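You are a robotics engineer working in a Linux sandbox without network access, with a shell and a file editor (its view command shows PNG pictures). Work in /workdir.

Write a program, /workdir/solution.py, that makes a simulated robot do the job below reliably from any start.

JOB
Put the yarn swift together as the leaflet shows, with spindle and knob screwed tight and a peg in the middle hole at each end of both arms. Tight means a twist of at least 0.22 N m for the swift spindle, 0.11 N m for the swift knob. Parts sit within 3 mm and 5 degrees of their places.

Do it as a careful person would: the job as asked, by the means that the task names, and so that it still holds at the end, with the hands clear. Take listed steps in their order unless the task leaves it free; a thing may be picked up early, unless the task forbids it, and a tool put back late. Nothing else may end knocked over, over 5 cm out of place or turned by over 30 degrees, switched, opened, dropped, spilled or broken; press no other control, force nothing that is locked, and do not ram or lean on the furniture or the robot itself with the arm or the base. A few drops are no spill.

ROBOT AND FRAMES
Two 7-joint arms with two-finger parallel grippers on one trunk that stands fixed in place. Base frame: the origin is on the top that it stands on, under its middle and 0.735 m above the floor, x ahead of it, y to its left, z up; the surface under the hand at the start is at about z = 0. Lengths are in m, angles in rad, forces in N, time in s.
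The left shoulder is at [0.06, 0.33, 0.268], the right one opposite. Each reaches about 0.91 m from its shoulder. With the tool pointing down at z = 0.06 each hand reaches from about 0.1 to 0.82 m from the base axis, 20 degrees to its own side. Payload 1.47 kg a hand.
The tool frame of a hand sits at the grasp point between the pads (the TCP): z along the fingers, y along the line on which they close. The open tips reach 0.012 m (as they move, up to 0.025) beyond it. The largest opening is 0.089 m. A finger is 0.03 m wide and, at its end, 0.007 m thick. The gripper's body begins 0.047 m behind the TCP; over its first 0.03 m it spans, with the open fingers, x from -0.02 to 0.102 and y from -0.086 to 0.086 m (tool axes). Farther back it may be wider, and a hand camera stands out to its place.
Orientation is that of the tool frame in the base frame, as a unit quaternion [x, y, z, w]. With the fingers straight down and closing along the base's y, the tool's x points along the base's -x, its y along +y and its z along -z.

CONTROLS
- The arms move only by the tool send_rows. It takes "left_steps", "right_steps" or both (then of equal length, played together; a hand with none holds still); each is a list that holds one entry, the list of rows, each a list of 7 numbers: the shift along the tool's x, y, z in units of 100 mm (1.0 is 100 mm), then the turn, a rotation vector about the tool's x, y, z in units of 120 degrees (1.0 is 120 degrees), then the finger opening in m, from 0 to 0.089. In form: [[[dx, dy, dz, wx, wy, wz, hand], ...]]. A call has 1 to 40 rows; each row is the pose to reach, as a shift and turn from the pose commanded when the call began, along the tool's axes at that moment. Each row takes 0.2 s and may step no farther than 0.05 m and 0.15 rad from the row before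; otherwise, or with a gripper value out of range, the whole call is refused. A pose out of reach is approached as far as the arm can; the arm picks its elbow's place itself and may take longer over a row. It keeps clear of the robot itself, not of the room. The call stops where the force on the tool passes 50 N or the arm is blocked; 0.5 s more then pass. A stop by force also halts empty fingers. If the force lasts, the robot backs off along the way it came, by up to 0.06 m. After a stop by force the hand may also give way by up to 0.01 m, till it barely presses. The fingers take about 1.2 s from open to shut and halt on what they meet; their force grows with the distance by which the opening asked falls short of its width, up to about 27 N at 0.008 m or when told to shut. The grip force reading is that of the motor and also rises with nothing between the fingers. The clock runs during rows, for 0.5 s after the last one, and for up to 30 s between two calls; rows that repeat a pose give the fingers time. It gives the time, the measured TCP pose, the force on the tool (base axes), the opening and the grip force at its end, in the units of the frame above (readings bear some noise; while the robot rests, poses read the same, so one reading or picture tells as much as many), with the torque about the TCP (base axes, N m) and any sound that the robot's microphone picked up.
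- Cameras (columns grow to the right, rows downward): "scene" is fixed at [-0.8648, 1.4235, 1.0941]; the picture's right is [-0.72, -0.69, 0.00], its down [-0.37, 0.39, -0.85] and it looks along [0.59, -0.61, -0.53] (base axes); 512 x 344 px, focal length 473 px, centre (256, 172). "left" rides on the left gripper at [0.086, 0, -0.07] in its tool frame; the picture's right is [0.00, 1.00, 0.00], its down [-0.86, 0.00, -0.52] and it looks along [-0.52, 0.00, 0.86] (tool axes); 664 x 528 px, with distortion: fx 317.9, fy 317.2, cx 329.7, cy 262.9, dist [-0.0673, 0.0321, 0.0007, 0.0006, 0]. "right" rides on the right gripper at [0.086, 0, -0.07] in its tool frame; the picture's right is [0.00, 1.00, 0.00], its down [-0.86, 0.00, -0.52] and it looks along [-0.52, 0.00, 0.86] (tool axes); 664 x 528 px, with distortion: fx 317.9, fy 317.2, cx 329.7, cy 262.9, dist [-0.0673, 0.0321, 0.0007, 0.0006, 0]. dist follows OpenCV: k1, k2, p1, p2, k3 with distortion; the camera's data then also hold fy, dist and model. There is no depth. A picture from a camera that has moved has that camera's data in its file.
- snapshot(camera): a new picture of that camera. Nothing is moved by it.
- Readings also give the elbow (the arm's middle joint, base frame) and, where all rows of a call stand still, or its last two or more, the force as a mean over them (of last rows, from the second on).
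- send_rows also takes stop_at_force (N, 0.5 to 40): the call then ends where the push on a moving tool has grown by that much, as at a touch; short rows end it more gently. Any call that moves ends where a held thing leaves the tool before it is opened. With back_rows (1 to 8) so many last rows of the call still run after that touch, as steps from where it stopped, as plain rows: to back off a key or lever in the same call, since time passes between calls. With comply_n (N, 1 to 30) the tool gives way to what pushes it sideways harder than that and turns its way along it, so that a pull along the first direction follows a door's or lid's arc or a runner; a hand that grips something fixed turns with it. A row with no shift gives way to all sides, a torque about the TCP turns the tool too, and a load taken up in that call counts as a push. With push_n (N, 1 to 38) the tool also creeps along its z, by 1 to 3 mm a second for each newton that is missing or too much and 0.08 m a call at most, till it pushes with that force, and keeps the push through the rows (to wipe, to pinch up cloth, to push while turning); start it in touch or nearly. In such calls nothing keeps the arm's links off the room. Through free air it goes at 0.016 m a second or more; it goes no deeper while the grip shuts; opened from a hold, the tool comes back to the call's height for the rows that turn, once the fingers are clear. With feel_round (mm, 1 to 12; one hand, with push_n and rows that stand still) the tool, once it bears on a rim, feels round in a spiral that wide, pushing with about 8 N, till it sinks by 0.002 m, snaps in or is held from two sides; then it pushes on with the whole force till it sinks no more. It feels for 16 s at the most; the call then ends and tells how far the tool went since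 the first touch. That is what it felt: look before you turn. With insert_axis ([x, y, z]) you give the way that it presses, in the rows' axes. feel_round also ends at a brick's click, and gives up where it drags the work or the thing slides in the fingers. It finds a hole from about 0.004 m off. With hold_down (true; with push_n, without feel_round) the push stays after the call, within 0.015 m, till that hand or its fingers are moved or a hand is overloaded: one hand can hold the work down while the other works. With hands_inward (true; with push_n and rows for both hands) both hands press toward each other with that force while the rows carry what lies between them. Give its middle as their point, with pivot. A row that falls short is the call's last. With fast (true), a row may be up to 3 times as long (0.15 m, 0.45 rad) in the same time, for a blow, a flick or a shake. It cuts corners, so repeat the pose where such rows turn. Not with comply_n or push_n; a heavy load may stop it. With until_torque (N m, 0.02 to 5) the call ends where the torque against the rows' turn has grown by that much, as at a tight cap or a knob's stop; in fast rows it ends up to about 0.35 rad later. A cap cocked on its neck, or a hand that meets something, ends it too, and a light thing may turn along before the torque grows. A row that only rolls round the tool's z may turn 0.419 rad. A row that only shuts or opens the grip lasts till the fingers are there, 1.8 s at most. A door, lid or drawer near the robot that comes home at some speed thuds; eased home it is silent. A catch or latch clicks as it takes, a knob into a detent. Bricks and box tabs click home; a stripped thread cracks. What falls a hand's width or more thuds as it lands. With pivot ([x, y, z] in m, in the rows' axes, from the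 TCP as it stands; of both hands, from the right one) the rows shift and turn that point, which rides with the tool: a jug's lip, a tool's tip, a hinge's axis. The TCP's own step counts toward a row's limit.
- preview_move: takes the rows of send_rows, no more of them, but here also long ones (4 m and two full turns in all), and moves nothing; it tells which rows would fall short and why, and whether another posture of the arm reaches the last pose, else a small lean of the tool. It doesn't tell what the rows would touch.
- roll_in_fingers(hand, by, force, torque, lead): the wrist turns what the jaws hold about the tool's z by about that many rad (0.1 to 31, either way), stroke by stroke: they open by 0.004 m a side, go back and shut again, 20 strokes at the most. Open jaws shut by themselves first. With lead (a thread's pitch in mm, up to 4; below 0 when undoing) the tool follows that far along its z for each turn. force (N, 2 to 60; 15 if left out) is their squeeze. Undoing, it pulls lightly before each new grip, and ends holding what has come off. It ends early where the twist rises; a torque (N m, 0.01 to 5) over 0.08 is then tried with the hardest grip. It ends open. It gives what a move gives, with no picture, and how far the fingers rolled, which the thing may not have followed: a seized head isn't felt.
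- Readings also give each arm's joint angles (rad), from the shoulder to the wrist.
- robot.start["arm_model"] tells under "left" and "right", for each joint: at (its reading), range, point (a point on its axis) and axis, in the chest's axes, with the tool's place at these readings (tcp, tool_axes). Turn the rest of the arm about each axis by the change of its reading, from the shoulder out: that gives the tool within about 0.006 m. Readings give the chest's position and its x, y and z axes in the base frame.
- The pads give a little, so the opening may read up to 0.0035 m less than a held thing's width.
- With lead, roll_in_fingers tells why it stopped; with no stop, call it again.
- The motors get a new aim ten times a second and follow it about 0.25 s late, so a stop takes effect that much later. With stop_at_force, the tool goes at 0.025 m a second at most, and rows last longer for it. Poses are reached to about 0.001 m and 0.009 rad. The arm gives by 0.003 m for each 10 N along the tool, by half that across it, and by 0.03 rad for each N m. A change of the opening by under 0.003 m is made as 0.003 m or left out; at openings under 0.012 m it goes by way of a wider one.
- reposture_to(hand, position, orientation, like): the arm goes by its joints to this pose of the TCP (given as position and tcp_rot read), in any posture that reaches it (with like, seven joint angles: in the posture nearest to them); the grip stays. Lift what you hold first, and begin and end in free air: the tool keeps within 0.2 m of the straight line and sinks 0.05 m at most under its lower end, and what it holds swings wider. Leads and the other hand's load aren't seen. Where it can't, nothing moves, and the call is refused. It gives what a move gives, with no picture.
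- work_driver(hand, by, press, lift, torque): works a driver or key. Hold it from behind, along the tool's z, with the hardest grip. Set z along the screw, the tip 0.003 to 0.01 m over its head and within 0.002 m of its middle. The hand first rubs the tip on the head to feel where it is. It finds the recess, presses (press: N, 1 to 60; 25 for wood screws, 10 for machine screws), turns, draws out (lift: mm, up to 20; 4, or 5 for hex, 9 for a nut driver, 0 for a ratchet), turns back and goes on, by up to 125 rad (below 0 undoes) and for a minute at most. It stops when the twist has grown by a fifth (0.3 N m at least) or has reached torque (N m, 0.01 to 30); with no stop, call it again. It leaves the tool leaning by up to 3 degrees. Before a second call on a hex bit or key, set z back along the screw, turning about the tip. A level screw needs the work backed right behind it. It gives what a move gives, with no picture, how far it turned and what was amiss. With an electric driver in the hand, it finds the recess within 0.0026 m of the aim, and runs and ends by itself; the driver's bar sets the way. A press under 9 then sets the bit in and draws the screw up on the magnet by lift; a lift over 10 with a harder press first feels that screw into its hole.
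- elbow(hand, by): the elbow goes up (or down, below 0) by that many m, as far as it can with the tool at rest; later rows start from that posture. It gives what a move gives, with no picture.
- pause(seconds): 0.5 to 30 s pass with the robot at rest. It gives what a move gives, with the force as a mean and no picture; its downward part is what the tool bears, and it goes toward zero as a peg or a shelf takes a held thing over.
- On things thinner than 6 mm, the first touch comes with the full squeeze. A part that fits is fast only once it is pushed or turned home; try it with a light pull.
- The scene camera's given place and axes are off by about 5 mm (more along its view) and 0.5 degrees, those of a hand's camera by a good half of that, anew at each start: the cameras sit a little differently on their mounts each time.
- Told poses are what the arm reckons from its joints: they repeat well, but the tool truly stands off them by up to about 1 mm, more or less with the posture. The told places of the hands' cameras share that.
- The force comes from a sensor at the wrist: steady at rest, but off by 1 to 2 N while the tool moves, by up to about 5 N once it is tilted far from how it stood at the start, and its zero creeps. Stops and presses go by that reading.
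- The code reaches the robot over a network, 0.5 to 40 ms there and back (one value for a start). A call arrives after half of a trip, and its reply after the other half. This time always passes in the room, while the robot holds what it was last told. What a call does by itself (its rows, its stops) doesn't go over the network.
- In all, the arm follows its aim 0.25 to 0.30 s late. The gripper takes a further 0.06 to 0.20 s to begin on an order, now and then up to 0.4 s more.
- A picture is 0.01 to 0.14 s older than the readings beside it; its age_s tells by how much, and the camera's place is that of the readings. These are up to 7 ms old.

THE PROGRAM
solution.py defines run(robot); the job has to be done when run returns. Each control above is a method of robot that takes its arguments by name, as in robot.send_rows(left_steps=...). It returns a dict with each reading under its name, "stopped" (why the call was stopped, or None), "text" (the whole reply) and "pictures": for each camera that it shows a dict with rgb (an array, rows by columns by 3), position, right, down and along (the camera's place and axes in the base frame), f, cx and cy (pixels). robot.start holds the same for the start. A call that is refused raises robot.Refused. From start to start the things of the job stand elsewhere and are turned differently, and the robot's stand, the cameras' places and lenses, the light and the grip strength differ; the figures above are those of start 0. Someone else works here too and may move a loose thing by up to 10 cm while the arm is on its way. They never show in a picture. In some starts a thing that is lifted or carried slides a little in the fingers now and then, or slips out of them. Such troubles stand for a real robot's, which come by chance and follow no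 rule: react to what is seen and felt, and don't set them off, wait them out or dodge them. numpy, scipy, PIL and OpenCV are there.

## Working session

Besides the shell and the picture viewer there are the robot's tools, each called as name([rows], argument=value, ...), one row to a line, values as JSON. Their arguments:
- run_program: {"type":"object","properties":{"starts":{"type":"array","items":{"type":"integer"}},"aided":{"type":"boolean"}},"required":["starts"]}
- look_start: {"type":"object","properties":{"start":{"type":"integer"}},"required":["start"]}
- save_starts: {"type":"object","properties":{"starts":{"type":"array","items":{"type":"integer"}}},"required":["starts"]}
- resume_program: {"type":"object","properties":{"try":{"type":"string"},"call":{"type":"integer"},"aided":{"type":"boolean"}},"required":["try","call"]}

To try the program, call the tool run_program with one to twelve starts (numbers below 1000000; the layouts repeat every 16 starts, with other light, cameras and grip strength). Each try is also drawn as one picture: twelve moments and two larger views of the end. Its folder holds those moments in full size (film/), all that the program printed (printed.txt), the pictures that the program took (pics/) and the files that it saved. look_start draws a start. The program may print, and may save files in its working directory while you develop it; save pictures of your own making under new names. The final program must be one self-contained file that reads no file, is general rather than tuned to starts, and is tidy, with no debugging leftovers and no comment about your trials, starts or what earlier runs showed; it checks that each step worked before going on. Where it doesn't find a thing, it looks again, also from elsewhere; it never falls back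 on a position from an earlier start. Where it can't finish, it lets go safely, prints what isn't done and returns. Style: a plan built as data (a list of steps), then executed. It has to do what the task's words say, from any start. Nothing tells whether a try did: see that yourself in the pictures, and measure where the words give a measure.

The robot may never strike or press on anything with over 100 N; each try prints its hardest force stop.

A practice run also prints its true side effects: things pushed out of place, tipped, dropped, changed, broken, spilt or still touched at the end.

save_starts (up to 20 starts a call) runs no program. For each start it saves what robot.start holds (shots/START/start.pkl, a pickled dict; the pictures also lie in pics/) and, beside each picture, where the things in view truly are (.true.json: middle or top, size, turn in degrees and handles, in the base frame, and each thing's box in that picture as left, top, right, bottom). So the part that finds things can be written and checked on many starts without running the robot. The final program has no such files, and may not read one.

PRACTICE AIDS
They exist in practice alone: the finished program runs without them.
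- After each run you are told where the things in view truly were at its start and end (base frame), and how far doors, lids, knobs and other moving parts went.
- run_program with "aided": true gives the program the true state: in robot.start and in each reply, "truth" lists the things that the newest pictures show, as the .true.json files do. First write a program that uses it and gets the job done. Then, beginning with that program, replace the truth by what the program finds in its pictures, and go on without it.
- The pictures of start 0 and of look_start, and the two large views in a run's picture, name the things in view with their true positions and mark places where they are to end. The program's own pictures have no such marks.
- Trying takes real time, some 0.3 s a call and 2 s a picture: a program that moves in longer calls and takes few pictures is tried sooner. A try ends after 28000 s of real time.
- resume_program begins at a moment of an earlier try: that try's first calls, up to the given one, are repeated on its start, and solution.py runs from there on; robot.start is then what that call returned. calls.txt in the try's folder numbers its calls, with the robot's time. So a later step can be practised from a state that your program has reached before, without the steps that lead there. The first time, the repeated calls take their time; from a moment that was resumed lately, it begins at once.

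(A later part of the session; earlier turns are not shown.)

```bash
cd /workdir && cat tab.py dev.py && python tab.py; cat runs/014_start8/log.txt | cut -c1-260 | head -150
```

```text
import json,glob,sys,pickle
for s in range(16):
    T={}
    for cam in ['scene','left','right']:
        for x in json.load(open(f'shots/{s}/pics/000_{cam}.true.json'))['things']:
            T[(x['name'],tuple(x['centre']))]=x
    t=list(T.values())
    d=pickle.load(open(f'shots/{s}/start.pkl','rb'))
    print('---',s,'L',d['left_position'],d['left_tcp_rot'],'R',d['right_position'],d['right_tcp_rot'],'chest',d['chest position'], 'scene',d['pictures']['scene']['position'])
    o=[]
    np_=0
    for x in sorted(t,key=lambda x:x['name']):
        n=x['name'].replace('swift ','').replace('bearing ','').replace('green work ','').replace('yarn ','')
        if n=='peg':
            np_+=1
            if np_>1 and x['tilt']==0: 
                o.append('p%.3f'%x['centre'][1]);continue
        o.append(f"{n}({x['centre'][0]},{x['centre'][1]},{x['centre'][2]} y{x['yaw']:.0f}"+(f" t{x['tilt']}" if x['tilt'] else '')+')')
    print('  '+' '.join(o))
import sys,pickle,glob,time
import numpy as np
def load(*names):
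    g={}
    src=''.join(open(f).read()+'\n\n' for f in sorted(glob.glob('/workdir/src/*.py')) if not names or f.split('/')[-1][0] in names)
    open('/workdir/_all.py','w').write(src)
load()
from _all import *
np.set_printoptions(precision=4,suppress=True,linewidth=170)
def ypr(T): return Rotation.from_matrix(T[:3,:3]).as_euler('ZYX',degrees=True)
def view_of(s,mount):
    if 'tcp' in s: T=s['tcp']
    else: T=np.eye(4);T[:3,:3]=s['R'];T[:3,3]=s['p']
    return View(s['pic'],mount,T,s['w'])
def draw(view,parts,scale=1,others=(),gamma=1.0):
    im=(255*(view.image.clip(0,255)/255)**gamma).astype(np.uint8)
    e=(view.free^cv2.erode(view.free,np.ones((3,3),np.uint8))).astype(bool);im[e]=(0,255,255)
    im=cv2.resize(im,None,fx=scale,fy=scale,interpolation=cv2.INTER_CUBIC)
    S=[silhouettes(view,p) for p in parts]
    for k,p in enumerate(parts):
        o=outline(view,p,S[k],[s for j,g in enumerate(S) if j!=k for s in g]+[s for q in others for s in silhouettes(view,q)])
        if o:
            for u in view.project(o[0]): cv2.circle(im,tuple(((u+0.5)*scale-0.5).round().astype(int)),0 if scale<2 else 1,(0,0,255) if p.shape is not BOARD else (255,0,255),-1)
    return im
def crop(view,parts,at,r=60,k=4,**kw):
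    u,v=view.project(np.array(at)).round().astype(int);im=draw(view,parts,k,**kw);u=min(max(u,r),664-r);v=min(max(v,r),528-r)
    return im[(v-r)*k:(v+r)*k,(u-r)*k:(u+r)*k]
def sheet(ims,out='/workdir/pics/a.png',cols=3,scale=1):
    from PIL import Image
    h=max(i.shape[0] for i in ims);w=max(i.shape[1] for i in ims);W=np.zeros((h*((len(ims)+cols-1)//cols),w*cols,3),np.uint8)
    for k,i in enumerate(ims): W[h*(k//cols):h*(k//cols)+i.shape[0],w*(k%cols):w*(k%cols)+i.shape[1]]=i
    if scale!=1: W=cv2.resize(W,None,fx=scale,fy=scale,interpolation=cv2.INTER_AREA)
    Image.fromarray(W).save(out)
--- 0 L [0.0839, 0.7299, 0.328] [0.0, 1.0, 0.0, 0.001] R [0.4614, 0.0355, 0.269] [0.0, 1.0, 0.0, 0.0] chest [0.0001, 0.0001, 0.2679] scene [-0.8648  1.4235  1.0941]
  ring(0.094,0.521,0.004 y94) ring(0.038,0.538,0.004 y-152) board(0.29,0.2,0.014 y-90) lower foot(0.29,0.2,0.02 y-90) arm(0.394,0.492,0.018 y-84) arm(0.405,-0.045,0.018 y-90 t180) knob(0.232,-0.086,0.021 y-77) peg(0.29,-0.06,0.062 y-90) p-0.108 p-0.156 p-0.204 spindle(0.211,0.286,0.026 y-87 t90) upper foot(0.28,0.614,0.019 y-106 t1) leaflet(0.569,0.268,0.133 y-90)
--- 1 L [0.4628, 0.0034, 0.332] [0.0, 1.0, 0.0, 0.0] R [0.2476, -0.6837, 0.3482] [0.0, 1.0, 0.0, 0.0] chest [0.0001, -0.0, 0.2679] scene [-0.2971 -0.732   1.3333]
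  ring(0.245,0.327,0.013 y41) ring(0.178,0.334,0.009 y-132 t21) board(0.34,-0.05,0.014 y-90) lower foot(0.34,-0.05,0.02 y-90) arm(0.455,0.195,0.018 y-90) arm(0.455,-0.295,0.018 y-90 t180) knob(0.244,-0.331,0.021 y-78) peg(0.34,-0.31,0.062 y-90) p-0.358 p-0.406 p-0.454 spindle(0.214,0.096,0.026 y-78 t90) upper foot(0.35,0.376,0.019 y65 t1) leaflet(0.616,-0.146,0.133 y-92)
--- 2 L [0.4153, 0.3868, 0.326] [0.0, 1.0, 0.001, 0.0] R [0.5018, -0.0046, 0.333] [0.0, 1.0, 0.0, 0.0] chest [0.0, 0.0, 0.268] scene [-0.0124  0.9704  0.8629]
  ring(0.158,0.517,0.013 y-175) ring(0.037,0.532,0.004 y64) board(0.29,0.2,0.014 y-90) lower foot(0.29,0.2,0.02 y-90) arm(0.363,0.5,0.018 y-82) arm(0.405,-0.045,0.018 y-90 t180) peg(0.29,-0.06,0.062 y-90) p-0.108 p-0.156 p-0.204 spindle(0.265,0.505,0.026 y170 t90) upper foot(0.192,0.233,0.02 y-88) leaflet(0.564,0.216,0.133 y-92)
--- 3 L [0.5211, 0.0067, 0.295] [0.0, 1.0, 0.001, 0.001] R [0.3957, -0.3813, 0.3072] [0.0, 1.0, 0.0, 0.0] chest [0.0001, 0.0, 0.268] scene [-0.1131 -0.3083  1.4865]
  ring(0.199,0.237,0.013 y-158) ring(0.185,0.288,0.011 y-176 t31) board(0.34,-0.05,0.014 y-90) lower foot(0.34,-0.05,0.02 y-90) arm(0.455,0.195,0.018 y-90) arm(0.455,-0.295,0.018 y-90 t180) knob(0.26,-0.351,0.021 y46) peg(0.34,-0.31,0.062 y-90) p-0.358 p-0.406 p-0.454 spindle(0.28,0.114,0.026 y-1 t90) upper foot(0.298,0.387,0.018 y-85 t1) leaflet(0.61,-0.085,0.133 y-88)
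--- 4 L [0.3819, 0.0869, 0.3459] [-0.001, 1.0, 0.0, 0.0] R [0.4891, -0.3428, 0.2525] [0.0, 1.0, 0.0, 0.001] chest [0.0001, -0.0, 0.268] scene [-0.0017  0.1488  1.1361]
  ring(0.172,0.353,0.004 y-43) board(0.34,0.05,0.014 y-90) lower foot(0.34,0.05,0.02 y-90) arm(0.455,0.295,0.018 y-90) arm(0.455,-0.195,0.018 y-90 t180) knob(0.232,-0.228,0.021 y-117) peg(0.34,-0.21,0.062 y-90) p-0.258 p-0.306 p-0.354 spindle(0.194,0.178,0.026 y-160 t90) upper foot(0.401,0.27,0.02 y-89) leaflet(0.612,0.068,0.133 y-87)
--- 5 L [0.4623, 0.0218, 0.322] [-0.001, 1.0, 0.0, 0.001] R [0.3609, -0.2899, 0.3533] [0.0, 1.0, 0.0, 0.0] chest [0.0001, 0.0, 0.268] scene [-0.002  -0.9564  0.3889]
  ring(0.259,0.365,0.013 y-84) board(0.34,-0.05,0.014 y-90) lower foot(0.34,-0.05,0.02 y-90) arm(0.426,0.245,0.018 y-85) arm(0.455,-0.295,0.018 y-90 t180) knob(0.245,-0.35,0.021 y-90) peg(0.34,-0.31,0.062 y-90) p-0.358 p-0.406 p-0.454 upper foot(0.355,0.25,0.02 y-90) leaflet(0.608,-0.044,0.133 y-90)
--- 6 L [0.4312, 0.1685, 0.2602] [0.0, 1.0, 0.0, 0.0] R [0.3525, -0.1705, 0.3573] [0.0, 1.0, 0.0, 0.0] chest [0.0001, -0.0001, 0.2678] scene [-0.131   0.0058  1.072 ]
  ring(0.156,0.381,0.004 y-168) ring(0.246,0.382,0.013 y-127) board(0.34,0.05,0.014 y-90) lower foot(0.34,0.05,0.02 y-90) arm(0.455,0.295,0.018 y-90) arm(0.455,-0.195,0.018 y-90 t180) knob(0.227,-0.245,0.021 y-35) peg(0.34,-0.21,0.062 y-90) p-0.258 p-0.306 p-0.354 spindle(0.253,0.245,0.026 y-29 t90) upper foot(0.298,0.448,0.02 y-2) leaflet(0.612,0.031,0.133 y-89)
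--- 7 L [0.4309, 0.169, 0.2805] [0.0, 1.0, 0.0, 0.0] R [0.36, -0.1541, 0.3302] [0.0, 1.0, 0.0, 0.0] chest [0.0, 0.0001, 0.2679] scene [-1.1000e-03 -8.4700e-02  1.1739e+00]
  ring(0.159,0.334,0.013 y66) ring(0.146,0.493,0.013 y48) board(0.29,0.05,0.014 y-90) lower foot(0.29,0.05,0.02 y-90) arm(0.405,0.295,0.018 y-90) arm(0.405,-0.195,0.018 y-90 t180) knob(0.195,-0.25,0.021 y-90) peg(0.29,-0.21,0.062 y-90) p-0.258 p-0.306 p-0.354 spindle(0.187,0.142,0.026 y-40 t90) upper foot(0.322,0.454,0.019 y-99 t1) leaflet(0.56,0.05,0.133 y-90)
--- 8 L [0.4159, 0.2807, 0.2588] [0.001, 1.0, 0.002, -0.001] R [0.3713, -0.1251, 0.3273] [0.0, 1.0, 0.0, 0.0] chest [-0.0, 0.0001, 0.268] scene [-0.0532  0.8719  0.7404]
  ring(0.111,0.545,0.004 y-33) ring(0.226,0.554,0.013 y-36) board(0.34,0.1,0.014 y-90) lower foot(0.34,0.1,0.02 y-90) arm(0.455,0.345,0.018 y-90) arm(0.455,-0.145,0.018 y-90 t180) knob(0.245,-0.2,0.021 y-90) peg(0.34,-0.16,0.062 y-90) p-0.208 p-0.256 p-0.304 spindle(0.268,0.196,0.026 y-7 t90) upper foot(0.358,0.443,0.02 y113) leaflet(0.609,0.208,0.133 y-91)
--- 9 L [0.3393, 0.196, 0.341] [-0.001, 1.0, -0.001, 0.0] R [0.4807, -0.1193, 0.257] [0.0, 1.0, 0.0, 0.001] chest [0.0002, 0.0001, 0.268] scene [ 0.0589 -0.0172  1.1755]
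  ring(0.187,0.552,0.012 y65 t39) board(0.34,0.1,0.014 y-90) lower foot(0.34,0.1,0.02 y-90) arm(0.455,0.345,0.018 y-90) arm(0.455,-0.145,0.018 y-90 t180) knob(0.205,-0.187,0.021 y47) peg(0.34,-0.16,0.062 y-90) p-0.208 p-0.256 p-0.304 spindle(0.21,0.281,0.026 y82 t90) upper foot(0.303,0.525,0.019 y-63 t1) leaflet(0.623,0.064,0.133 y-90)
--- 10 L [0.4276, 0.177, 0.2752] [0.001, 1.0, 0.001, 0.0] R [0.3763, -0.1069, 0.3148] [0.0, 1.0, 0.0, 0.0] chest [0.0001, -0.0, 0.268] scene [-0.0851  0.367   1.4661]
  ring(0.21,0.528,0.013 y50) board(0.34,0.15,0.014 y-90) lower foot(0.34,0.15,0.02 y-90) arm(0.455,0.395,0.018 y-90) arm(0.455,-0.095,0.018 y-90 t180) knob(0.275,-0.147,0.021 y-113) peg(0.34,-0.11,0.062 y-90) p-0.158 p-0.206 p-0.254 spindle(0.304,0.42,0.026 y-45 t90) upper foot(0.251,0.202,0.02 y90) leaflet(0.614,0.145,0.133 y-91)
--- 11 L [0.4112, 0.3401, 0.2794] [0.0, 1.0, -0.001, 0.0] R [0.5125, -0.0288, 0.3284] [-0.001, 1.0, 0.0, 0.001] chest [-0.0002, -0.0, 0.2679] scene [-0.3012 -1.2437  1.0734]
  board(0.34,0.15,0.014 y-90) lower foot(0.34,0.15,0.02 y-90) arm(0.455,0.395,0.018 y-90) arm(0.455,-0.095,0.018 y-90 t180) knob(0.245,-0.15,0.021 y-90) peg(0.34,-0.11,0.062 y-90) p-0.158 p-0.206 p-0.254 spindle(0.288,0.228,0.026 y-4 t90) upper foot(0.348,0.569,0.019 y103 t1) leaflet(0.605,0.133,0.133 y-90)
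--- 12 L [0.4618, -0.0136, 0.2704] [0.001, 1.0, 0.001, -0.002] R [0.38, -0.536, 0.3587] [0.0, 1.0, 0.0, 0.001] chest [-0.0001, 0.0001, 0.268] scene [ 0.0282 -0.4621  1.1455]
  ring(0.175,0.173,0.008 y-121 t18) ring(0.127,0.239,0.004 y-175) board(0.34,-0.15,0.014 y-90) lower foot(0.34,-0.15,0.02 y-90) arm(0.43,0.209,0.018 y98) arm(0.455,-0.395,0.018 y-90 t180) knob(0.18,-0.432,0.017 y-91 t27) peg(0.34,-0.41,0.062 y-90) p-0.458 p-0.506 p-0.554 spindle(0.293,0.193,0.026 y8 t90) upper foot(0.214,-0.04,0.019 y130 t1) leaflet(0.614,-0.172,0.133 y-89)
--- 13 L [0.4635, 0.0057, 0.3327] [-0.001, 1.0, 0.0, 0.0] R [0.3608, -0.4331, 0.3286] [0.0, 1.0, 0.001, 0.001] chest [0.0, -0.0001, 0.268] scene [-0.377  -0.9015  1.5748]
  ring(0.208,0.328,0.013 y88) board(0.29,0.0,0.014 y-90) lower foot(0.29,0.0,0.02 y-90) arm(0.351,0.326,0.018 y-90) arm(0.405,-0.245,0.018 y-90 t180) knob(0.195,-0.3,0.021 y-90) peg(0.29,-0.26,0.062 y-90) p-0.308 p-0.356 p-0.404 spindle(0.264,0.323,0.026 y-95 t90) leaflet(0.562,0.025,0.133 y-93)
--- 14 L [0.3302, 0.2111, 0.3594] [0.0, 1.0, 0.0, 0.0] R [0.3759, -0.1077, 0.3515] [-0.001, 1.0, 0.0, 0.0] chest [-0.0002, -0.0001, 0.2682] scene [-0.2525 -0.2502  1.0121]
  ring(0.205,0.59,0.013 y75) board(0.34,0.15,0.014 y-90) lower foot(0.34,0.15,0.02 y-90) arm(0.455,0.395,0.018 y-90) arm(0.455,-0.095,0.018 y-90 t180) knob(0.245,-0.15,0.021 y-90) peg(0.34,-0.11,0.062 y-90) p-0.158 p-0.206 p-0.254 spindle(0.187,0.254,0.017 y-10 t90) upper foot(0.31,0.451,0.02 y142) leaflet(0.613,0.168,0.133 y-91)
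--- 15 L [0.505, 0.0156, 0.2786] [-0.001, 1.0, 0.0, 0.0] R [0.3835, -0.4134, 0.3403] [0.0, 1.0, 0.002, -0.001] chest [0.0001, 0.0001, 0.2679] scene [0.0121 0.0037 1.1249]
  ring(0.059,0.249,0.004 y169) ring(0.24,0.366,0.013 y83) board(0.34,-0.05,0.014 y-90) lower foot(0.34,-0.05,0.02 y-90) arm(0.455,0.195,0.018 y-90) arm(0.455,-0.295,0.018 y-90 t180) knob(0.298,-0.361,0.021 y79) peg(0.34,-0.31,0.062 y-90) p-0.358 p-0.406 p-0.454 spindle(0.233,-0.01,0.026 y3 t90) upper foot(0.354,0.211,0.02 y-73) leaflet(0.608,-0.074,0.133 y-90)
=== STEP 0 call 0
=== take_stock None
      #1 5s send r n22  [ 377.  -578.   329.1] w88.9 F [ 0.1  0.  -0.3] T [-0.01  0.03 -0.01] 
      #2 9s send r n16  [ 131.3 -744.2  331.1] w88.9 F [-0.1  0.  -0.3] T [-0.01 -0.01  0.  ] 
      #3 14s send l n22  [369.  524.4 319.5] w88.9 F [0.8 0.2 0. ] T [-0.03  0.1   0.01] 
      #4 18s send l n19  [211.9 667.9 330.5] w88.9 F [-0.1 -0.3  0. ] T [ 0.03 -0.02  0.01] 
      #5 shot 0 left
      #6 21s send l n10  [401.1 474.8 330.4] w88.9 F [0.  0.1 0.2] T [-0.02 -0.01  0.  ] 
      #7 shot 1 left
      #8 23s send l n10  [407.4 203.  328.6] w88.9 F [0.2 0.  0.2] T [0.   0.02 0.  ] 
      #9 shot 2 left
      #10 26s send l n10  [227.1   1.4 330.5] w88.9 F [ 0.   0.1 -0.1] T [-0.01 -0.01  0.  ] 
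      #11 shot 3 left
      #12 32s send l n22  [302.3 659.8 330.7] w88.9 F [ 0.3 -0.3  0. ] T [0.05 0.04 0.  ] 
      #13 35s send l n8  [130.1 744.8 330. ] w88.9 F [ 0.  -0.7 -0.1] T [0.1 0.  0. ] 
      #14 36s send r n6  [ 211.1 -667.7  329.9] w88.9 F [-0.2  0.2 -0.3] T [-0.04 -0.02  0.  ] 
      #15 shot 4 right
      #16 39s send r n10  [ 399.8 -473.4  329.7] w88.9 F [-0.3  0.  -0.2] T [-0.01 -0.04  0.  ] 
      #17 shot 5 right
      #18 42s send r n10  [ 407.5 -203.1  329.3] w88.9 F [-0.1 -0.1 -0.1] T [ 0.01 -0.01 -0.01] 
      #19 shot 6 right
      #20 44s send r n10  [227.7   0.1 330.7] w88.9 F [ 0.3  0.  -0.5] T [0.   0.06 0.  ] 
      #21 shot 7 right
    search ('lower foot', ('q0.88', '(338.6 102.3 9.0 y90.0 t0.0)', 'err [-1.4  2.3  0. ] true [0.34, 0.1, 0.02] y-90 t0')) 0.6s
      #22 51s send r n22  [ 302.4 -661.7  328.5] w88.9 F [ 0.   0.  -0.4] T [0. 0. 0.] 
      #23 53s send r n8  [ 131.4 -742.9  330.2] w88.9 F [-0.2 -0.1 -0.4] T [ 0.   -0.02  0.  ] 
      #24 58s send l n22  [359.2 126.6 206.8] w88.9 F [-0.1 -0.2  0. ] T [ 0.04  0.   -0.01] 
      #25 59s send l n4  [339.7 103.  200.6] w88.9 F [-0.1 -0.4  0.4] T [ 0.07 -0.01  0.  ] 
      #26 shot 8 left
      #27 63s send l n17  [338.6 102.2 100.6] w88.9 F [ 0.2 -0.5  0.2] T [0.09 0.04 0.  ] 
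      #28 shot 9 left
      #29 67s send l n14  [339.2 102.2  75.4] w88.9 F [ 0.1 -0.5  0.2] T [0.08 0.01 0.  ] 
      #30 shot 10 left
      #31 70s send l n16  [338.3 102.1  74.5] w88.9 F [ 0.1 -0.6 -0.2] T [0.08 0.01 0.  ] 
      #32 shot 11 left
      #33 74s send l n15  [339.1 102.8  99.7] w88.9 F [0.1 0.  0.3] T [ 0.01  0.01 -0.01] 
      #34 shot 12 left
    calibrate ('left', [-0.7, -1.7, -9.6, 1.8, 4.2, -2.2], 'q0.88') 0.7s
      #35 80s send l n22  [364.  588.8 254.8] w88.9 F [-0.1 -0.5  0.2] T [ 0.08 -0.01  0.  ] 
      #36 83s send l n14  [132.4 744.5 330. ] w88.9 F [ 0.2 -0.6  0.3] T [0.1  0.02 0.  ] 
      #37 89s send r n22  [ 461.6 -159.6  200.2] w88.9 F [ 0.2 -0.2 -0.4] T [ 0.02  0.04 -0.01] 
      #38 92s send r n11  [337.9 101.2 199.8] w88.9 F [-0.4 -0.2 -0.6] T [ 0.01 -0.06  0.  ] 
      #39 shot 13 right
      #40 96s send r n17  [338.7 103.5 100.4] w88.9 F [-0.4  0.  -0.3] T [ 0.   -0.05  0.  ] 
      #41 shot 14 right
      #42 100s send r n14  [338.9 102.   74.1] w88.9 F [ 0.2  0.  -0.4] T [-0.01  0.03  0.  ] 
      #43 shot 15 right
      #44 103s send r n16  [337.9 102.4  75. ] w88.9 F [ 0.1  0.1 -0.4] T [-0.02  0.03 -0.01] 
      #45 shot 16 right
      #46 107s send r n15  [339.  102.5 100.5] w88.9 F [-0.3  0.  -0.2] T [-0.01 -0.03  0.  ] 
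      #47 shot 17 right
    calibrate ('right', [-0.7, -1.5, 2.6, 1.7, 7.6, 1.5], 'q0.83') 0.7s
    search ('lower foot', ('q0.99', '(340.9 100.8 9.0 y90.0 t0.0)', 'err [ 0.9  0.8 -0. ] true [0.34, 0.1, 0.02] y-90 t0')) 2.6s
    search ('upper foot', ('q1.00', '(358.5 443.7 9.0 y112.7 t0.0)', 'err [ 0.5  0.7 -0. ] true [0.358, 0.443, 0.02] y113 t0')) 2.5s
    search ('lower arm', ('q1.00', '(455.4 345.0 9.1 y89.8 t0.0)', 'err [0.4 0.  0.1] true [0.455, 0.345, 0.018] y-90 t0')) 2.4s
    search ('upper arm', ('q1.00', '(456.5 -143.3 9.4 y90.1 t0.1)', 'err [1.5 1.6 0.4] true [0.455, -0.145, 0.018] y-90 t180')) 1.9s
    search ('peg 1', ('q0.94', '(341.3 -255.9 27.0 y1.7 t0.0)', 'err [ 1.3  0.1 -0.3] true [0.34, -0.256, 0.062] y-90 t0')) 0.4s
    search ('peg 2', ('q0.90', '(341.5 -304.1 27.0 y0.8 t0.0)', 'err [ 1.5 -0.1 -0.3] true [0.34, -0.304, 0.062] y-90 t0')) 0.4s
    search ('peg 3', ('q0.89', '(341.5 -159.5 27.0 y-1.0 t0.0)', 'err [ 1.5  0.5 -0.3] true [0.34, -0.16, 0.062] y-90 t0')) 0.5s
    search ('peg 4', ('q0.93', '(341.6 -207.6 27.0 y-1.7 t0.0)', 'err [ 1.6  0.4 -0.3] true [0.34, -0.208, 0.062] y-90 t0')) 0.5s
    search ('spindle', ('q0.96', '(242.6 200.5 26.0 y82.8 t90.0)', 'err [ 0.6  1.1 -0. ] true [0.268, 0.196, 0.026] y-7 t90')) 1.7s
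    search ('knob', ('q1.00', '(246.0 -199.5 9.0 y1.9 t0.0)', 'err [ 1.   0.5 -0. ] true [0.245, -0.2, 0.021] y-90 t0')) 0.5s
    search ('lower ring', ('q0.99', '(226.3 555.0 9.0 y0.4 t0.0)', 'err [ 0.3  1.  -0. ] true [0.226, 0.554, 0.013] y-36 t0')) 0.5s
    search ('upper ring', ('q0.96', '(111.9 547.2 0.0 y0.2 t0.0)', 'err [0.9 2.2 0. ] true [0.111, 0.545, 0.004] y-33 t0')) 0.4s
    search ('block', ('q0.88', '(251.3 355.7 9.8 y0.6 t12.3)', '')) 0.5s
=== STEP 1 call 47
=== put upper foot
      #48 128s send r n22  [ 349.7 -582.8  200.8] w88.9 F [-0.1 -0.5 -0.8] T [ 0.07  0.   -0.01] 
      #49 131s send r n11  [ 131.5 -742.5  330.7] w88.9 F [-0.1  0.2 -0.3] T [-0.04  0.    0.  ] 
    choose_grasp ('upper foot', 'left', [0.32, 0.483, 0.037, -4.798, 0.0, 0.0], 0.05, np.True_) 0.1s
      #51 136s send l n22  [199.1 704.5  87.3] w88.9 F [ 0.  -0.6 -0.3] T [ 0.09 -0.02 -0.01] 
      #52 138s send l n11  [343.2 478.9  87.2] w88.9 F [-0.1 -0.7  0.3] T [ 0.11 -0.02  0.  ] 
      #53 140s send l n1  [343.2 479.   87.2] w49.9 F [-0.2 -0.6  0.3] T [ 0.1  -0.03 -0.01] 
      #54 shot 18 left
    locate ('upper foot', 'q0.97', '(358.2 442.4 9.5 y112.7 t0.0)', 'err [ 0.2 -0.6  0.5] true [0.358, 0.443, 0.02] y113 t0') 0.1s
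    choose_grasp ('upper foot', 'left', [0.32, 0.48, 0.037, -4.796, -0.0, 0.0], 0.05, np.True_) 0.0s
      #56 141s send l n3  [343.6 478.1  86.9] w49.9 F [-0.1 -0.8  0.4] T [ 0.13 -0.02  0.  ] 
      #57 144s send l n13 {'stop_at_force': 5} [343.1 477.7  38. ] w49.9 F [ 0.3 -0.6 -0.1] T [0.09 0.04 0.  ] 
      #58 shot 19 left
      #59 146s send l n1  [343.6 477.5  37.6] w31.9 F [ 0.1 -0.4  0.2] T [-0.03  0.02 -0.03] 
    close_on ('upper foot', 'sh1.00', '(358.3 441.8 9.4 y112.7 t0.1)', 'err [ 0.3 -1.1  0.4] true [0.358, 0.443, 0.02] y113 t0', 'grip', '(38.6 0.0 28.2 y-180.0 t179.9)') 0.1s
      #60 147s send l n6  [343.9 477.9  57.4] w31.9 F [ 0.1 -0.5 -1.1] T [0.11 0.03 0.  ] 
      #62 151s send l n16  [301.6 100.9  90.6] w31.9 F [ 0.  -0.5 -1.1] T [ 0.07  0.02 -0.01] 
      #63 shot 20 left
    sight_load ('sh0.82', 'grip', '(38.4 -0.2 28.5 y-179.9 t179.9)', 'err [ 0.  -1.2  0.1] true [0.34, 0.102, 0.073] y180 t0') 0.0s
    sight_swift ('sh0.46', [('lower foot', '0.46', '(339.5 99.1 8.8 y89.8 t0.0)')], 'err [-0.5 -0.9 -0.2] true [0.34, 0.1, 0.02] y-90 t0') 0.1s
      #64 153s send l n5  [301.6  99.4  63.5] w31.9 F [ 0.4 -0.6 -1.1] T [0.1  0.09 0.  ] 
      #65 156s send l n10 {'stop_at_force': 3} [301.3  99.8  54.1] w31.9 F [ 0.2 -0.5 -1. ] T [0.08 0.07 0.  ] 
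      #66 159s send l n14 {'stop_at_force': 5} [301.3  99.   37.6] w31.9 F [ 0.5 -0.6 -0.8] T [0.1 0.1 0. ] stopped in row 13 (left hand): TOUCH
    feel_in (True, 'goal', '(301.1 98.9 37.3 y-0.1 t179.9)', 'off', array([0.2, 0.1, 0.3])) 0.0s
      #67 160s send l n2  [301.2  99.   37.6] w31.9 F [ 0.  -0.2  0. ] T [0.05 0.   0.  ] 
      #68 161s send l n1  [301.3  99.   37.5] w46.0 F [-0.2 -0.2  0.1] T [ 0.03 -0.03 -0.01] 
      #69 163s send l n5  [301.6  99.1  87.9] w46.0 F [ 0.1 -0.5  0. ] T [0.08 0.   0.  ] 
      #70 shot 21 left
    sight_swift ('sh0.71', [('lower foot', '0.46', '(339.4 99.1 9.1 y89.8 t0.1)'), ('upper foot', '0.99', '(339.4 99.1 9.1 y179.6 t0.1)')], 'err [-0.6 -0.9  0.1] true [0.34, 0.1, 0.02] y-90 t0') 0.1s
=== STEP 2 call 70
=== put spindle
    choose_grasp ('spindle', 'left', [0.238, -0.586, 0.04, -2.682, -0.115, 0.233], 0.052, np.True_) 0.0s
      #72 165s send l n8  [258.3 198.4  89.5] w46.0 F [ 0.3 -0.6  0. ] T [ 0.09  0.03 -0.02] 
      #73 166s send l n1  [258.3 198.4  89.4] w51.9 F [ 0.3 -0.5  0.1] T [ 0.08  0.04 -0.02] 
      #74 shot 22 left
    locate ('spindle', 'q0.82', '(241.9 195.7 26.1 y-97.1 t90.0)', 'err [-0.1 -0.6  0.1] true [0.268, 0.193, 0.026] y-97 t90') 0.1s
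    choose_grasp ('spindle', 'left', [0.24, -0.604, 0.04, -2.663, -0.12, 0.231], 0.052, np.True_) 0.0s
      #76 167s send l n3  [257.6 193.8  89.5] w51.9 F [ 0.4 -0.4 -0.1] T [ 0.06  0.06 -0.01] 
      #77 171s send l n13 {'stop_at_force': 5} [257.8 194.1  39.9] w51.9 F [ 0.1 -0.7 -0.2] T [ 0.11  0.02 -0.02] 
      #78 shot 23 left
      #79 172s send l n1  [257.8 194.1  40. ] w33.2 F [-0.5 -0.5  0.5] T [ 0.07 -0.05 -0.02] 
    close_on ('spindle', 'sh0.63', '(241.6 195.7 26.3 y-97.5 t90.0)', 'err [-0.4 -1.8  0.3] true [0.268, 0.194, 0.026] y-96 t90', 'grip', '(-12.2 -0.2 17.5 y3.6 t105.0)') 0.1s
      #80 174s send l n7  [257.4 194.1  60.3] w33.2 F [ 0.3 -0.9 -0.5] T [ 0.13  0.04 -0.03] 
      #82 181s send l n22  [329.8  89.   97.3] w33.2 F [ 0.5  0.1 -0.3] T [-0.04  0.02  0.03] 
      #83 182s send l n4  [329.5  89.8  93.8] w33.2 F [ 0.3  0.  -0.4] T [-0.04  0.    0.04] 
      #84 shot 24 left
    sight_load ('sh0.32', 'grip', '(-11.7 -0.3 17.5 y3.6 t105.1)', 'err [-0.8 -1.3  0.2] true [0.34, 0.101, 0.104] y-123 t1') 0.0s
    sight_swift ('sh0.96', [('lower foot', '0.96', '(339.5 100.0 8.8 y89.7 t0.1)'), ('upper foot', '0.95', '(339.5 100.0 8.8 y179.6 t0.1)')], 'err [-0.5  0.  -0.2] true [0.34, 0.1, 0.02] y-90 t0') 0.1s
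      #85 184s send l n5  [329.5  90.7  67.3] w33.2 F [-0.1  0.  -0.3] T [-0.04  0.    0.01] 
      #86 186s send l n10 {'stop_at_force': 3} [329.6  90.6  58.4] w33.2 F [ 0.4  0.  -0.4] T [-0.04  0.02  0.06] 
      #87 188s send l n6 {'stop_at_force': 5} [329.8  90.3  52.8] w33.2 F [ 0.1 -0.5  0.3] T [0.24 0.02 0.08] stopped in row 6 (left hand): TOUCH
    feel_in (True, 'goal', '(329.8 90.1 46.6 y48.9 t105.1)', 'off', array([-0. ,  0.2,  6.2])) 0.0s
      #88 189s send l n2  [329.8  90.3  52.8] w33.2 F [ 0.2 -0.4  0.1] T [0.22 0.03 0.06] 
      #89 190s send l n1  [329.8  90.3  52.8] w46.9 F [ 0.3 -0.3  0.1] T [-0.03  0.    0.07] 
      #90 192s send l n5  [329.8  90.6 102.6] w46.9 F [-0.1 -0.1  0.4] T [-0.07  0.02  0.01] 
      #91 shot 25 left
    sight_swift ('sh0.84', [('lower foot', '0.90', '(339.9 100.2 8.9 y89.8 t0.1)'), ('upper foot', '0.96', '(339.9 100.2 8.9 y179.8 t0.1)'), ('spindle', '0.38', '(339.9 100.2 37.2 y44.9 t0.1)')], 'err [-1.1 -0.8 -0.1] true [0.341, 0.101, 0.02] y-90 t0') 0.2s
=== STEP 3 call 91
```

View /workdir/start0/pics/000_scene.png

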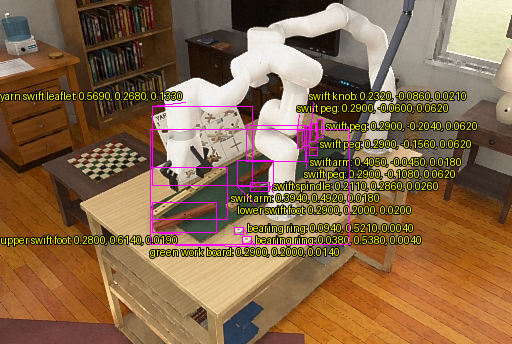

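View /workdir/start0/pics/000_right.png

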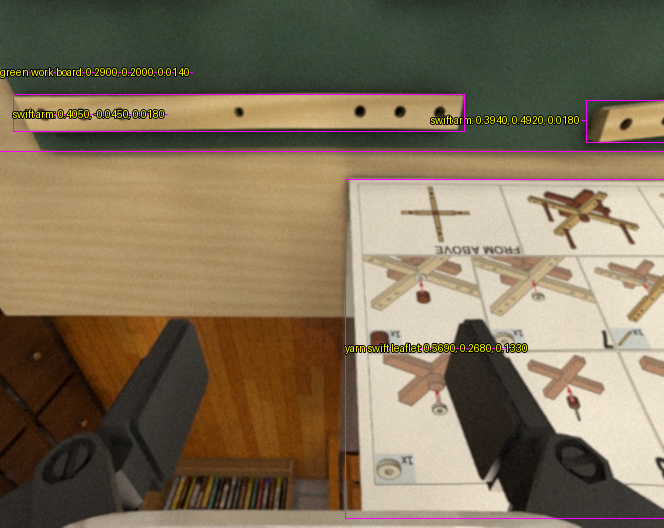

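```bash
cd /workdir; cat runs/016_start8/log.txt | cut -c1-240 | head -130
```

```text
=== STEP 3 call 197
      #198 398s send l n7  [342.4 206.2 191.1] w50.4 F [ 0.2 -0.8 -0.6] T [ 0.09  0.03 -0.03] 
      #199 404s send l n22  [134.4 744.4 329.4] w50.4 F [ 1.  -0.3 -0.3] T [ 0.06  0.16 -0.01] 
      #200 404s send l n1  [130.9 744.5 330.4] w50.4 F [ 0.7 -0.6 -0.4] T [0.1  0.12 0.  ] 
      #201 409s send r n22  [343.3 101.4 113.5] w49.5 F [-0.1 -0.1  0.4] T [ 0.01 -0.01 -0.01] 
      #202 413s send r n18  [342.4 101.4 114.1] w49.5 F [-0.2  0.   0.3] T [-0.02 -0.02 -0.02] 
      #203 shot 0 right
    sight_swift ('sh0.97', [('lower foot', '0.97', '(342.6 101.2 9.5 y90.2 t0.1)'), ('upper foot', '0.99', '(342.6 101.2 9.5 y-179.4 t0.1)'), ('spindle', '0.80', '(342.6 101.2 31.5 y90.4 t0.1)')], 'err [0.6 0.2 0.5] true [0.342, 0.101, 0.02
      #204 415s send r n3  [342.5 101.4 114.1] w49.5 F [ 0.1 -0.2  0. ] T [ 0.02  0.03 -0.02] 
      #205 418s send r n13 {'stop_at_force': 5} [343.1 101.   64.2] w49.5 F [ 0.  -0.5 -0.4] T [ 0.06  0.01 -0.01] 
      #206 420s send r n1  [343.  101.1  64.3] w34.1 F [-0.1 -0.8  0. ] T [ 0.09 -0.01 -0.02] 
   T swift spindle [0.342, 0.101, 0.058] -28.0 0
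   T lower swift foot [0.342, 0.101, 0.02] -90.0 0
      #207 428s send r n39 {'push_n': 7, 'until_torque': 0.15} [342.5 101.5  63.3] w34.1 F [-1.5 -2.6  7.8] T [-0.08  0.09  0.01] 
      #208 430s send r n1  [342.5 101.5  63.2] w45.5 F [ 0.2 -0.3  0.3] T [ 0.02  0.04 -0.02] 
      #209 434s send r n22  [343.6 100.1  60.4] w45.5 F [-0.1 -0.7  0.2] T [0.1 0.  0. ] 
      #210 437s send r n11  [342.1 101.5  64.2] w45.5 F [ 0.2 -0.5  0.1] T [ 0.06  0.03 -0.02] 
      #211 438s send r n1  [342.1 101.4  64.2] w33.7 F [-0.1 -0.9  0.5] T [ 0.01  0.   -0.01] 
      #212 447s send r n39 {'push_n': 7, 'until_torque': 0.15} [343.5 101.6  63.7] w33.7 F [ 0.6 -3.7  7. ] T [-0.02 -0.01  0.02] 
      #213 448s send r n1  [343.5 101.5  63.6] w45.5 F [-0.3 -0.3  0.4] T [ 0.03 -0.04 -0.02] 
      #214 453s send r n22  [341.9 101.3  60.8] w45.5 F [0.3 0.  0.3] T [-0.01  0.05 -0.01] 
      #215 456s send r n11  [342.4 101.6  64.3] w45.5 F [-0.3 -0.1 -0.1] T [ 0.   -0.04 -0.02] 
      #216 458s send r n1  [342.4 101.7  64.4] w33.7 F [-0.4  0.1  0.3] T [ 0.02 -0.04 -0.03] 
      #217 460s send r n39 {'push_n': 7, 'until_torque': 0.15} [342.6 101.7  64.2] w33.7 F [-0.1 -0.7  0.6] T [ 0.04 -0.02 -0.1 ] stopped in row 10 (right hand): TORQUE
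      #218 shot 1 right
   T swift spindle [0.343, 0.102, 0.057] -167.0 0
   T lower swift foot [0.343, 0.102, 0.02] -89.0 0
      #219 461s send r n1  [342.6 101.7  64.2] w50.4 F [ 0.2 -0.3  0.2] T [ 0.03  0.04 -0.02] 
      #220 463s send r n5  [342.8 101.8 114.4] w50.4 F [ 0.3 -0.6  0.2] T [ 0.07  0.06 -0.01] 
      #221 shot 2 right
    sight_swift ('sh0.96', [('lower foot', '0.98', '(343.0 101.6 9.6 y90.7 t0.1)'), ('upper foot', '0.93', '(343.0 101.6 9.6 y-178.9 t0.1)'), ('spindle', '1.00', '(343.0 101.5 31.6 y90.6 t0.1)')], 'err [ 0.  -0.5  0.6] true [0.343, 0.102, 0
   T swift spindle [0.343, 0.102, 0.057] -167.0 0
   T lower swift foot [0.343, 0.102, 0.02] -89.0 0
      #222 469s send r n22  [ 357.6 -572.   201.7] w50.4 F [-0.1 -0.4  0.2] T [ 0.05 -0.01 -0.01] 
      #223 472s send r n12  [ 132.  -743.4  330.9] w50.4 F [-0.3  0.   0.4] T [ 0.   -0.03 -0.02] 
      #225 477s send l n22  [343.7 208.2  91.2] w50.4 F [ 0.1 -0.5 -0.5] T [ 0.06  0.01 -0.01] 
      #226 478s send l n2  [341.6 207.5  91.1] w50.4 F [ 0.3 -0.8 -0.5] T [ 0.1   0.05 -0.04] 
      #227 479s send l n1  [341.6 207.5  90.9] w47.3 F [ 0.  -0.3 -0.4] T [ 0.03  0.01 -0.01] 
      #228 480s send l n3  [341.6 207.5  91. ] w47.3 F [ 0.1 -0.2 -0.5] T [ 0.01  0.02 -0.02] 
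      #229 483s send l n13 {'stop_at_force': 5} [341.7 207.3  41.4] w47.3 F [ 0.1 -0.6 -0.4] T [ 0.07  0.01 -0.02] 
      #230 485s send l n1  [341.9 207.3  41.5] w31.9 F [ 1.4 -1.3 -0.4] T [ 0.17  0.06 -0.07] 
      #231 shot 3 left
   T swift spindle [0.342, 0.101, 0.057] -167.0 0
   T lower swift foot [0.342, 0.101, 0.02] -89.0 0
      #232 490s send r n22  [ 462.  -161.9  113.4] w50.4 F [ 0.1 -1.1  0.1] T [ 0.13  0.01 -0.01] 
      #233 492s send r n11  [341.7 101.3 115. ] w50.4 F [ 0.  -0.1  0.2] T [ 0.    0.01 -0.02] 
      #234 shot 4 right
    sight_swift ('sh0.97', [('lower foot', '0.99', '(343.1 101.5 9.5 y90.8 t0.1)'), ('upper foot', '0.94', '(343.1 101.5 9.5 y-178.7 t0.1)'), ('spindle', '1.00', '(343.1 101.5 31.5 y90.8 t0.1)')], 'err [ 1.1 -0.5  0.5] true [0.342, 0.102, 0
      #235 494s send r n3  [342.6 101.8 113.9] w50.4 F [ 0.3 -0.5  0.4] T [ 0.06  0.05 -0.01] 
      #236 497s send r n13 {'stop_at_force': 5} [343.1 102.2  64.6] w50.4 F [ 0.1 -0.2  0.1] T [ 0.01  0.01 -0.01] 
      #237 499s send r n1  [342.6 102.   64.5] w34.1 F [-2.1 -2.3  1.8] T [-0.05 -0.05  0.04] 
   T swift spindle [0.342, 0.102, 0.057] -167.0 0
   T lower swift foot [0.342, 0.102, 0.02] -89.0 0
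=== STEP held call 237
      #238 500s send r n3  [342.6 101.7  64.5] w34.1 F [-1.5 -0.7  0.1] T [ 0.14 -0.03  0.14] 
      #239 501s send r n3  [342.7 101.9  64.5] w34.1 F [-2.5 -2.6  0.9] T [ 0.03 -0.06  0.2 ] 
      #240 502s send r n3  [342.8 102.   64.5] w34.1 F [-2.7 -2.4  0.8] T [ 0.06 -0.11  0.13] 
      #241 503s send r n3  [342.8 101.9  64.5] w34.1 F [-2.  -2.1  0.2] T [ 0.12 -0.01  0.15] 
      #242 504s send r n3  [342.5 101.7  64.4] w34.1 F [-1.2 -2.3  2.7] T [-0.17  0.17  0.19] 
      #243 506s send r n3  [342.5 101.7  64.4] w34.1 F [-2.7 -2.9  1.9] T [-0.02 -0.09  0.29] 
      #244 507s send r n3  [342.5 101.7  64.4] w34.1 F [-2.4 -2.9  1.6] T [-0.11  0.18  0.33] 
      #245 508s send r n3  [342.7 101.6  64.3] w34.1 F [-2.1 -2.8  1. ] T [0.05 0.   0.08] 
      #246 509s send r n3  [342.7 101.6  64.3] w34.1 F [-3.  -3.1  1.5] T [ 0.09 -0.15  0.18] 
      #247 510s send r n3  [342.8 101.5  64.3] w34.1 F [-2.5 -3.   1.5] T [-0.06  0.11  0.29] 
      #248 511s send r n3  [342.8 101.5  64.2] w34.1 F [-2.2 -2.7  1.3] T [-0.02  0.17  0.21] 
      #249 512s send r n3  [342.8 101.6  64.1] w34.1 F [-2.8 -3.3  1.6] T [0.03 0.07 0.2 ] 
      #250 514s send r n3  [342.9 101.6  64.1] w34.1 F [-2.3 -2.7  1. ] T [0.08 0.01 0.02] 
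      #251 515s send r n3  [342.9 101.6  64.1] w33.7 F [-2.7 -3.1  1.2] T [0.   0.11 0.26] 
      #252 shot 5 right
   T swift spindle [0.342, 0.102, 0.057] -174.0 0
   T lower swift foot [0.342, 0.102, 0.02] -89.0 0
      #253 516s send r n3  [343.1 101.4  64.2] w33.7 F [-0.3 -1.9  0. ] T [ 0.13 -0.12 -0.18] 
      #254 517s send r n3  [343.  101.3  64.1] w33.7 F [ 0.  -0.8  0.4] T [-0.12  0.09 -0.27] 
      #255 518s send r n3  [343.  101.3  64.1] w33.7 F [ 0.4 -0.3  0.1] T [-0.04  0.13 -0.23] 
      #256 519s send r n3  [343.  101.3  64.1] w33.7 F [0.1 0.  0.2] T [ 0.07  0.1  -0.25] 
      #257 520s send r n3  [343.  101.4  64.1] w33.7 F [-0.1 -0.7  0.8] T [-0.08  0.08 -0.11] 
      #258 522s send r n3  [343.  101.4  64.1] w33.7 F [0.2 0.  0.1] T [ 0.08 -0.03 -0.22] 
      #259 523s send r n3  [343.  101.4  64.1] w33.7 F [-0.1 -0.6  0.7] T [-0.01 -0.12 -0.09] 
      #260 524s send r n3  [343.  101.4  64.1] w33.7 F [-0.3  0.1  0.3] T [ 0.   -0.05 -0.17] 
      #261 525s send r n3  [343.  101.4  64.1] w33.7 F [0.2 0.1 0.3] T [ 0.02 -0.04 -0.11] 
      #262 526s send r n3  [343.  101.4  64.1] w33.7 F [ 0.6 -0.1  0.2] T [ 0.1   0.08 -0.01] 
      #263 528s send r n3  [343.  101.4  64.1] w33.7 F [ 0.4 -0.2  0.1] T [ 0.04  0.09 -0.06] 
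      #264 529s send r n3  [343.  101.4  64.1] w33.7 F [ 0.2 -0.7  0. ] T [0.06 0.07 0.  ] 
      #265 530s send r n3  [343.  101.4  64.1] w33.7 F [ 0.2 -0.3  0.5] T [-0.01  0.1   0.03] 
      #266 531s send r n3  [343.  101.4  64.1] w33.7 F [0.3 0.  0.4] T [-0.06  0.01 -0.02] 
      #267 532s send r n3  [342.9 101.4  64.1] w33.7 F [ 0.1 -0.2  0.4] T [ 0.05  0.09 -0.06] 
      #268 533s send r n3  [342.9 101.4  64.1] w33.7 F [ 0.1  0.  -0.1] T [ 0.02  0.06 -0.07] 
      #269 shot 6 right
   T swift spindle [0.342, 0.102, 0.057] -157.0 0
   T lower swift foot [0.342, 0.102, 0.02] -89.0 0
      #270 540s send r n39 {'until_torque': 0.2} [342.8 101.5  64.1] w33.7 F [-0.4  0.6  0.2] T [ 0.06  0.   -0.06] stopped in row 18 (right hand): TORQUE
      #271 shot 7 right
   T swift spindle [0.342, 0.102, 0.057] -167.0 0
   T lower swift foot [0.342, 0.102, 0.02] -89.0 0
      #272 546s send r n39 {'until_torque': 0.3} [342.4 101.6  64.2] w33.2 F [-0.1  1.1  0.4] T [-0.03  0.09 -0.1 ] stopped in row 14 (right hand): TORQUE
      #273 shot 8 right
   T swift spindle [0.342, 0.102, 0.057] -171.0 0
   T lower swift foot [0.342, 0.102, 0.02] -89.0 0
      #274 550s send r n39 {'until_torque': 0.4} [341.9 101.8  64.1] w33.2 F [ 0.  -0.8  1. ] T [-0.09  0.28 -0.07] stopped in row 11 (right hand): TORQUE
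      #275 shot 9 right
   T swift spindle [0.341, 0.102, 0.057] -174.0 0
   T lower swift foot [0.341, 0.102, 0.02] -90.0 0
      #276 554s send r n39 {'until_torque': 0.5} [340.9 101.7  64. ] w33.7 F [-1.  -0.2  0.2] T [-0.04 -0.01  0.03] stopped in row 10 (right hand): TORQUE
      #277 shot 10 right
   T swift spindle [0.341, 0.102, 0.057] -177.0 0
   T lower swift foot [0.341, 0.102, 0.02] -90.0 0
      #278 555s send r n1  [340.9 101.8  64. ] w50.4 F [ 0.1 -0.2  0.4] T [ 0.03  0.01 -0.02] 
      #279 556s send l n1  [342.1 207.5  41.4] w50.4 F [ 0.8 -1.1 -0.3] T [ 0.13  0.1  -0.07] 
      #280 558s send r n5  [340.8 102.1 114.2] w50.4 F [ 0.5 -0.2  0.2] T [ 0.02  0.09 -0.02] 
      #281 559s send l n5  [342.2 208.2  91.5] w50.4 F [ 0.8 -0.6 -0.3] T [ 0.07  0.1  -0.07] 
      #282 shot 11 right
    sight_swift ('sh0.97', [('lower foot', '0.98', '(341.4 101.6 9.6 y89.9 t0.1)'), ('upper foot', '0.97', '(341.4 101.6 9.6 y-179.6 t0.1)'), ('spindle', '0.97', '(341.4 101.6 31.6 y90.0 t0.1)')], 'err [ 0.4 -0.4  0.6] true [0.341, 0.102, 0
   T swift spindle [0.341, 0.102, 0.057] -177.0 0
   T lower swift foot [0.341, 0.102, 0.02] -90.0 0
=== STEP tight call 282
```

```bash
cd /workdir && ls runs/012_start8 runs/013_start8 runs/015_start8 runs/016_start8 | head -60; cat runs/013_start8/printed.txt | cut -c1-220 | tail -40; cat runs/012_start8/printed.txt | cut -c1-220 | tail -30
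```

```text
runs/012_start8:
calls.txt
film
film.png
pics
printed.txt
shots.pkl
solution.py

runs/013_start8:
calls.txt
film
film.png
pics
printed.txt
solution.py

runs/015_start8:
calls.txt
film
film.png
log.txt
pics
printed.txt
shots.pkl
solution.py
state_3.pkl
state_held.pkl
state_tight.pkl

runs/016_start8:
calls.txt
film
film.png
log.txt
pics
printed.txt
shots.pkl
solution.py
state_3.pkl
state_held.pkl
state_tight.pkl
C rms [[0.52, 0.28]] sd [[0.26, 0.18]]
A rms [[0.43, 0.29], [0.32, 0.23], [0.31, 0.42], [0.43, 0.26]] sd [[0.41, 0.25], [0.31, 0.22], [0.23, 0.39], [0.43, 0.22]]
B rms [[0.36, 0.41], [0.3, 0.37], [0.36, 0.28], [0.37, 0.32]] sd [[0.3, 0.4], [0.27, 0.36], [0.33, 0.28], [0.25, 0.31]]
D rms [[0.35, 0.42], [0.37, 0.29], [0.17, 0.25], [0.2, 0.39]] sd [[0.35, 0.38], [0.37, 0.2], [0.17, 0.25], [0.2, 0.31]]
C rms [[0.34, 0.18]] sd [[0.34, 0.18]]
A rms [[0.42, 0.62], [0.4, 0.49], [0.52, 0.33], [0.38, 0.14]] sd [[0.42, 0.47], [0.4, 0.35], [0.41, 0.33], [0.35, 0.14]]
B rms [[0.21, 0.48], [0.41, 0.26], [0.46, 0.32], [0.31, 0.28]] sd [[0.21, 0.48], [0.4, 0.23], [0.43, 0.31], [0.3, 0.28]]
D rms [[0.29, 0.39], [0.45, 0.33], [0.39, 0.29], [0.44, 0.29]] sd [[0.29, 0.38], [0.4, 0.3], [0.35, 0.2], [0.41, 0.24]]
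[0, 0, 0] [[-1, 0, 0], [-1, -1, 0], [-1, 0, 0], [-1, -1, 0], [0, 0, 0], [-1, 0, 0]] [ 0.358 -0.23   0.332  2.548  0.101  0.81  -2.525]
[0.0003, 0, 0] [[0, 0, 0], [0, 0, 0], [14, -5, -3], [13, -5, -2], [13, -6, -2], [13, -5, -2]] [ 0.356 -0.225  0.332  2.545  0.099  0.808 -2.525]
[0, 0.0003, 0] [[9, 7, -3], [9, 7, -3], [9, 7, -3], [4, 16, -3], [3, 15, -3], [3, 15, -3]] [ 0.356 -0.227  0.328  2.546  0.099  0.808 -2.529]
[0, -0.0006, 0] [[0, 0, 0], [6, -9, 11], [6, -9, 11], [3, -24, 10], [4, -23, 11], [8, -31, 9]] [ 0.358 -0.22   0.333  2.538  0.096  0.812 -2.522]
[0, 0, -0.001] [[1, 1, -11], [-1, 0, -21], [-2, 0, -34], [-1, 1, -43], [-2, 0, -56], [-1, 1, -66]] [ 0.356 -0.206  0.335  2.546  0.094  0.787 -2.519]
touch (1.8, 0) [ 1.4  0.1 -6. ] [ 0.7 -1.  -0.3] True
  circ 0.0008 [  1.9   0.1 -15.7] [-0.2 -0.4 -0.6] 
   T swift spindle [0.345, 0.098, 0.057] 70.0 0 
[([0.345, 0.098, 0.092], 1)]
touch (0, 1.8) [ 0.6  1.4 -4.9] [ 1.1 -1.   0. ] True
  circ 0.0008 [ 0.7  0.5 -6. ] [ 1.5 -2.6  1.6] 
  circ 0.0016 [ 1.8  2.1 -7.6] [-1.5 -2.6  0.4] 
  circ 0.0024 [  1.8   1.5 -13.8] [-2.5 -0.5  0.5] 
   T swift spindle [0.344, 0.099, 0.057] 70.0 0 
[([0.345, 0.099, 0.094], 1)]
touch (-1.8, 0) [-1.7  0.  -4.3] [ 0.3 -0.4  0.2] True
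  circ 0.0008 [-1.2 -0.2 -4.3] [-0.4 -0.7  2.9] 
  circ 0.0016 [-0.1 -0.5 -4.2] [ 0.1 -1.3  2.6] 
  circ 0.0024 [ 0.9  1.1 -5. ] [ 0.7 -1.3  0.9] 
   T swift spindle [0.346, 0.1, 0.057] 70.0 0 
[([0.344, 0.099, 0.103], 3)]
touch (0, -1.8) [ 0.5 -1.9 -4.5] [ 0.3 -0.2  0.2] True
  circ 0.0008 [ 1.1 -2.  -4.2] [-0.2 -0.7  1. ] 
  circ 0.0016 [ 1.7 -2.7 -4.2] [-0.2 -1.4  3. ] 
  circ 0.0024 [ 2.6 -1.9 -4.1] [-0.3 -0.9  1.3] 
   T swift spindle [0.345, 0.099, 0.057] 70.0 0 
[([0.346, 0.096, 0.104], 4)]
touch (2.5, 1) [ 2.2  1.7 -8.4] [ 0.3 -0.4  0. ] False
   T swift spindle [0.345, 0.099, 0.057] 70.0 0 
[([0.345, 0.099, 0.099], 3)]
```

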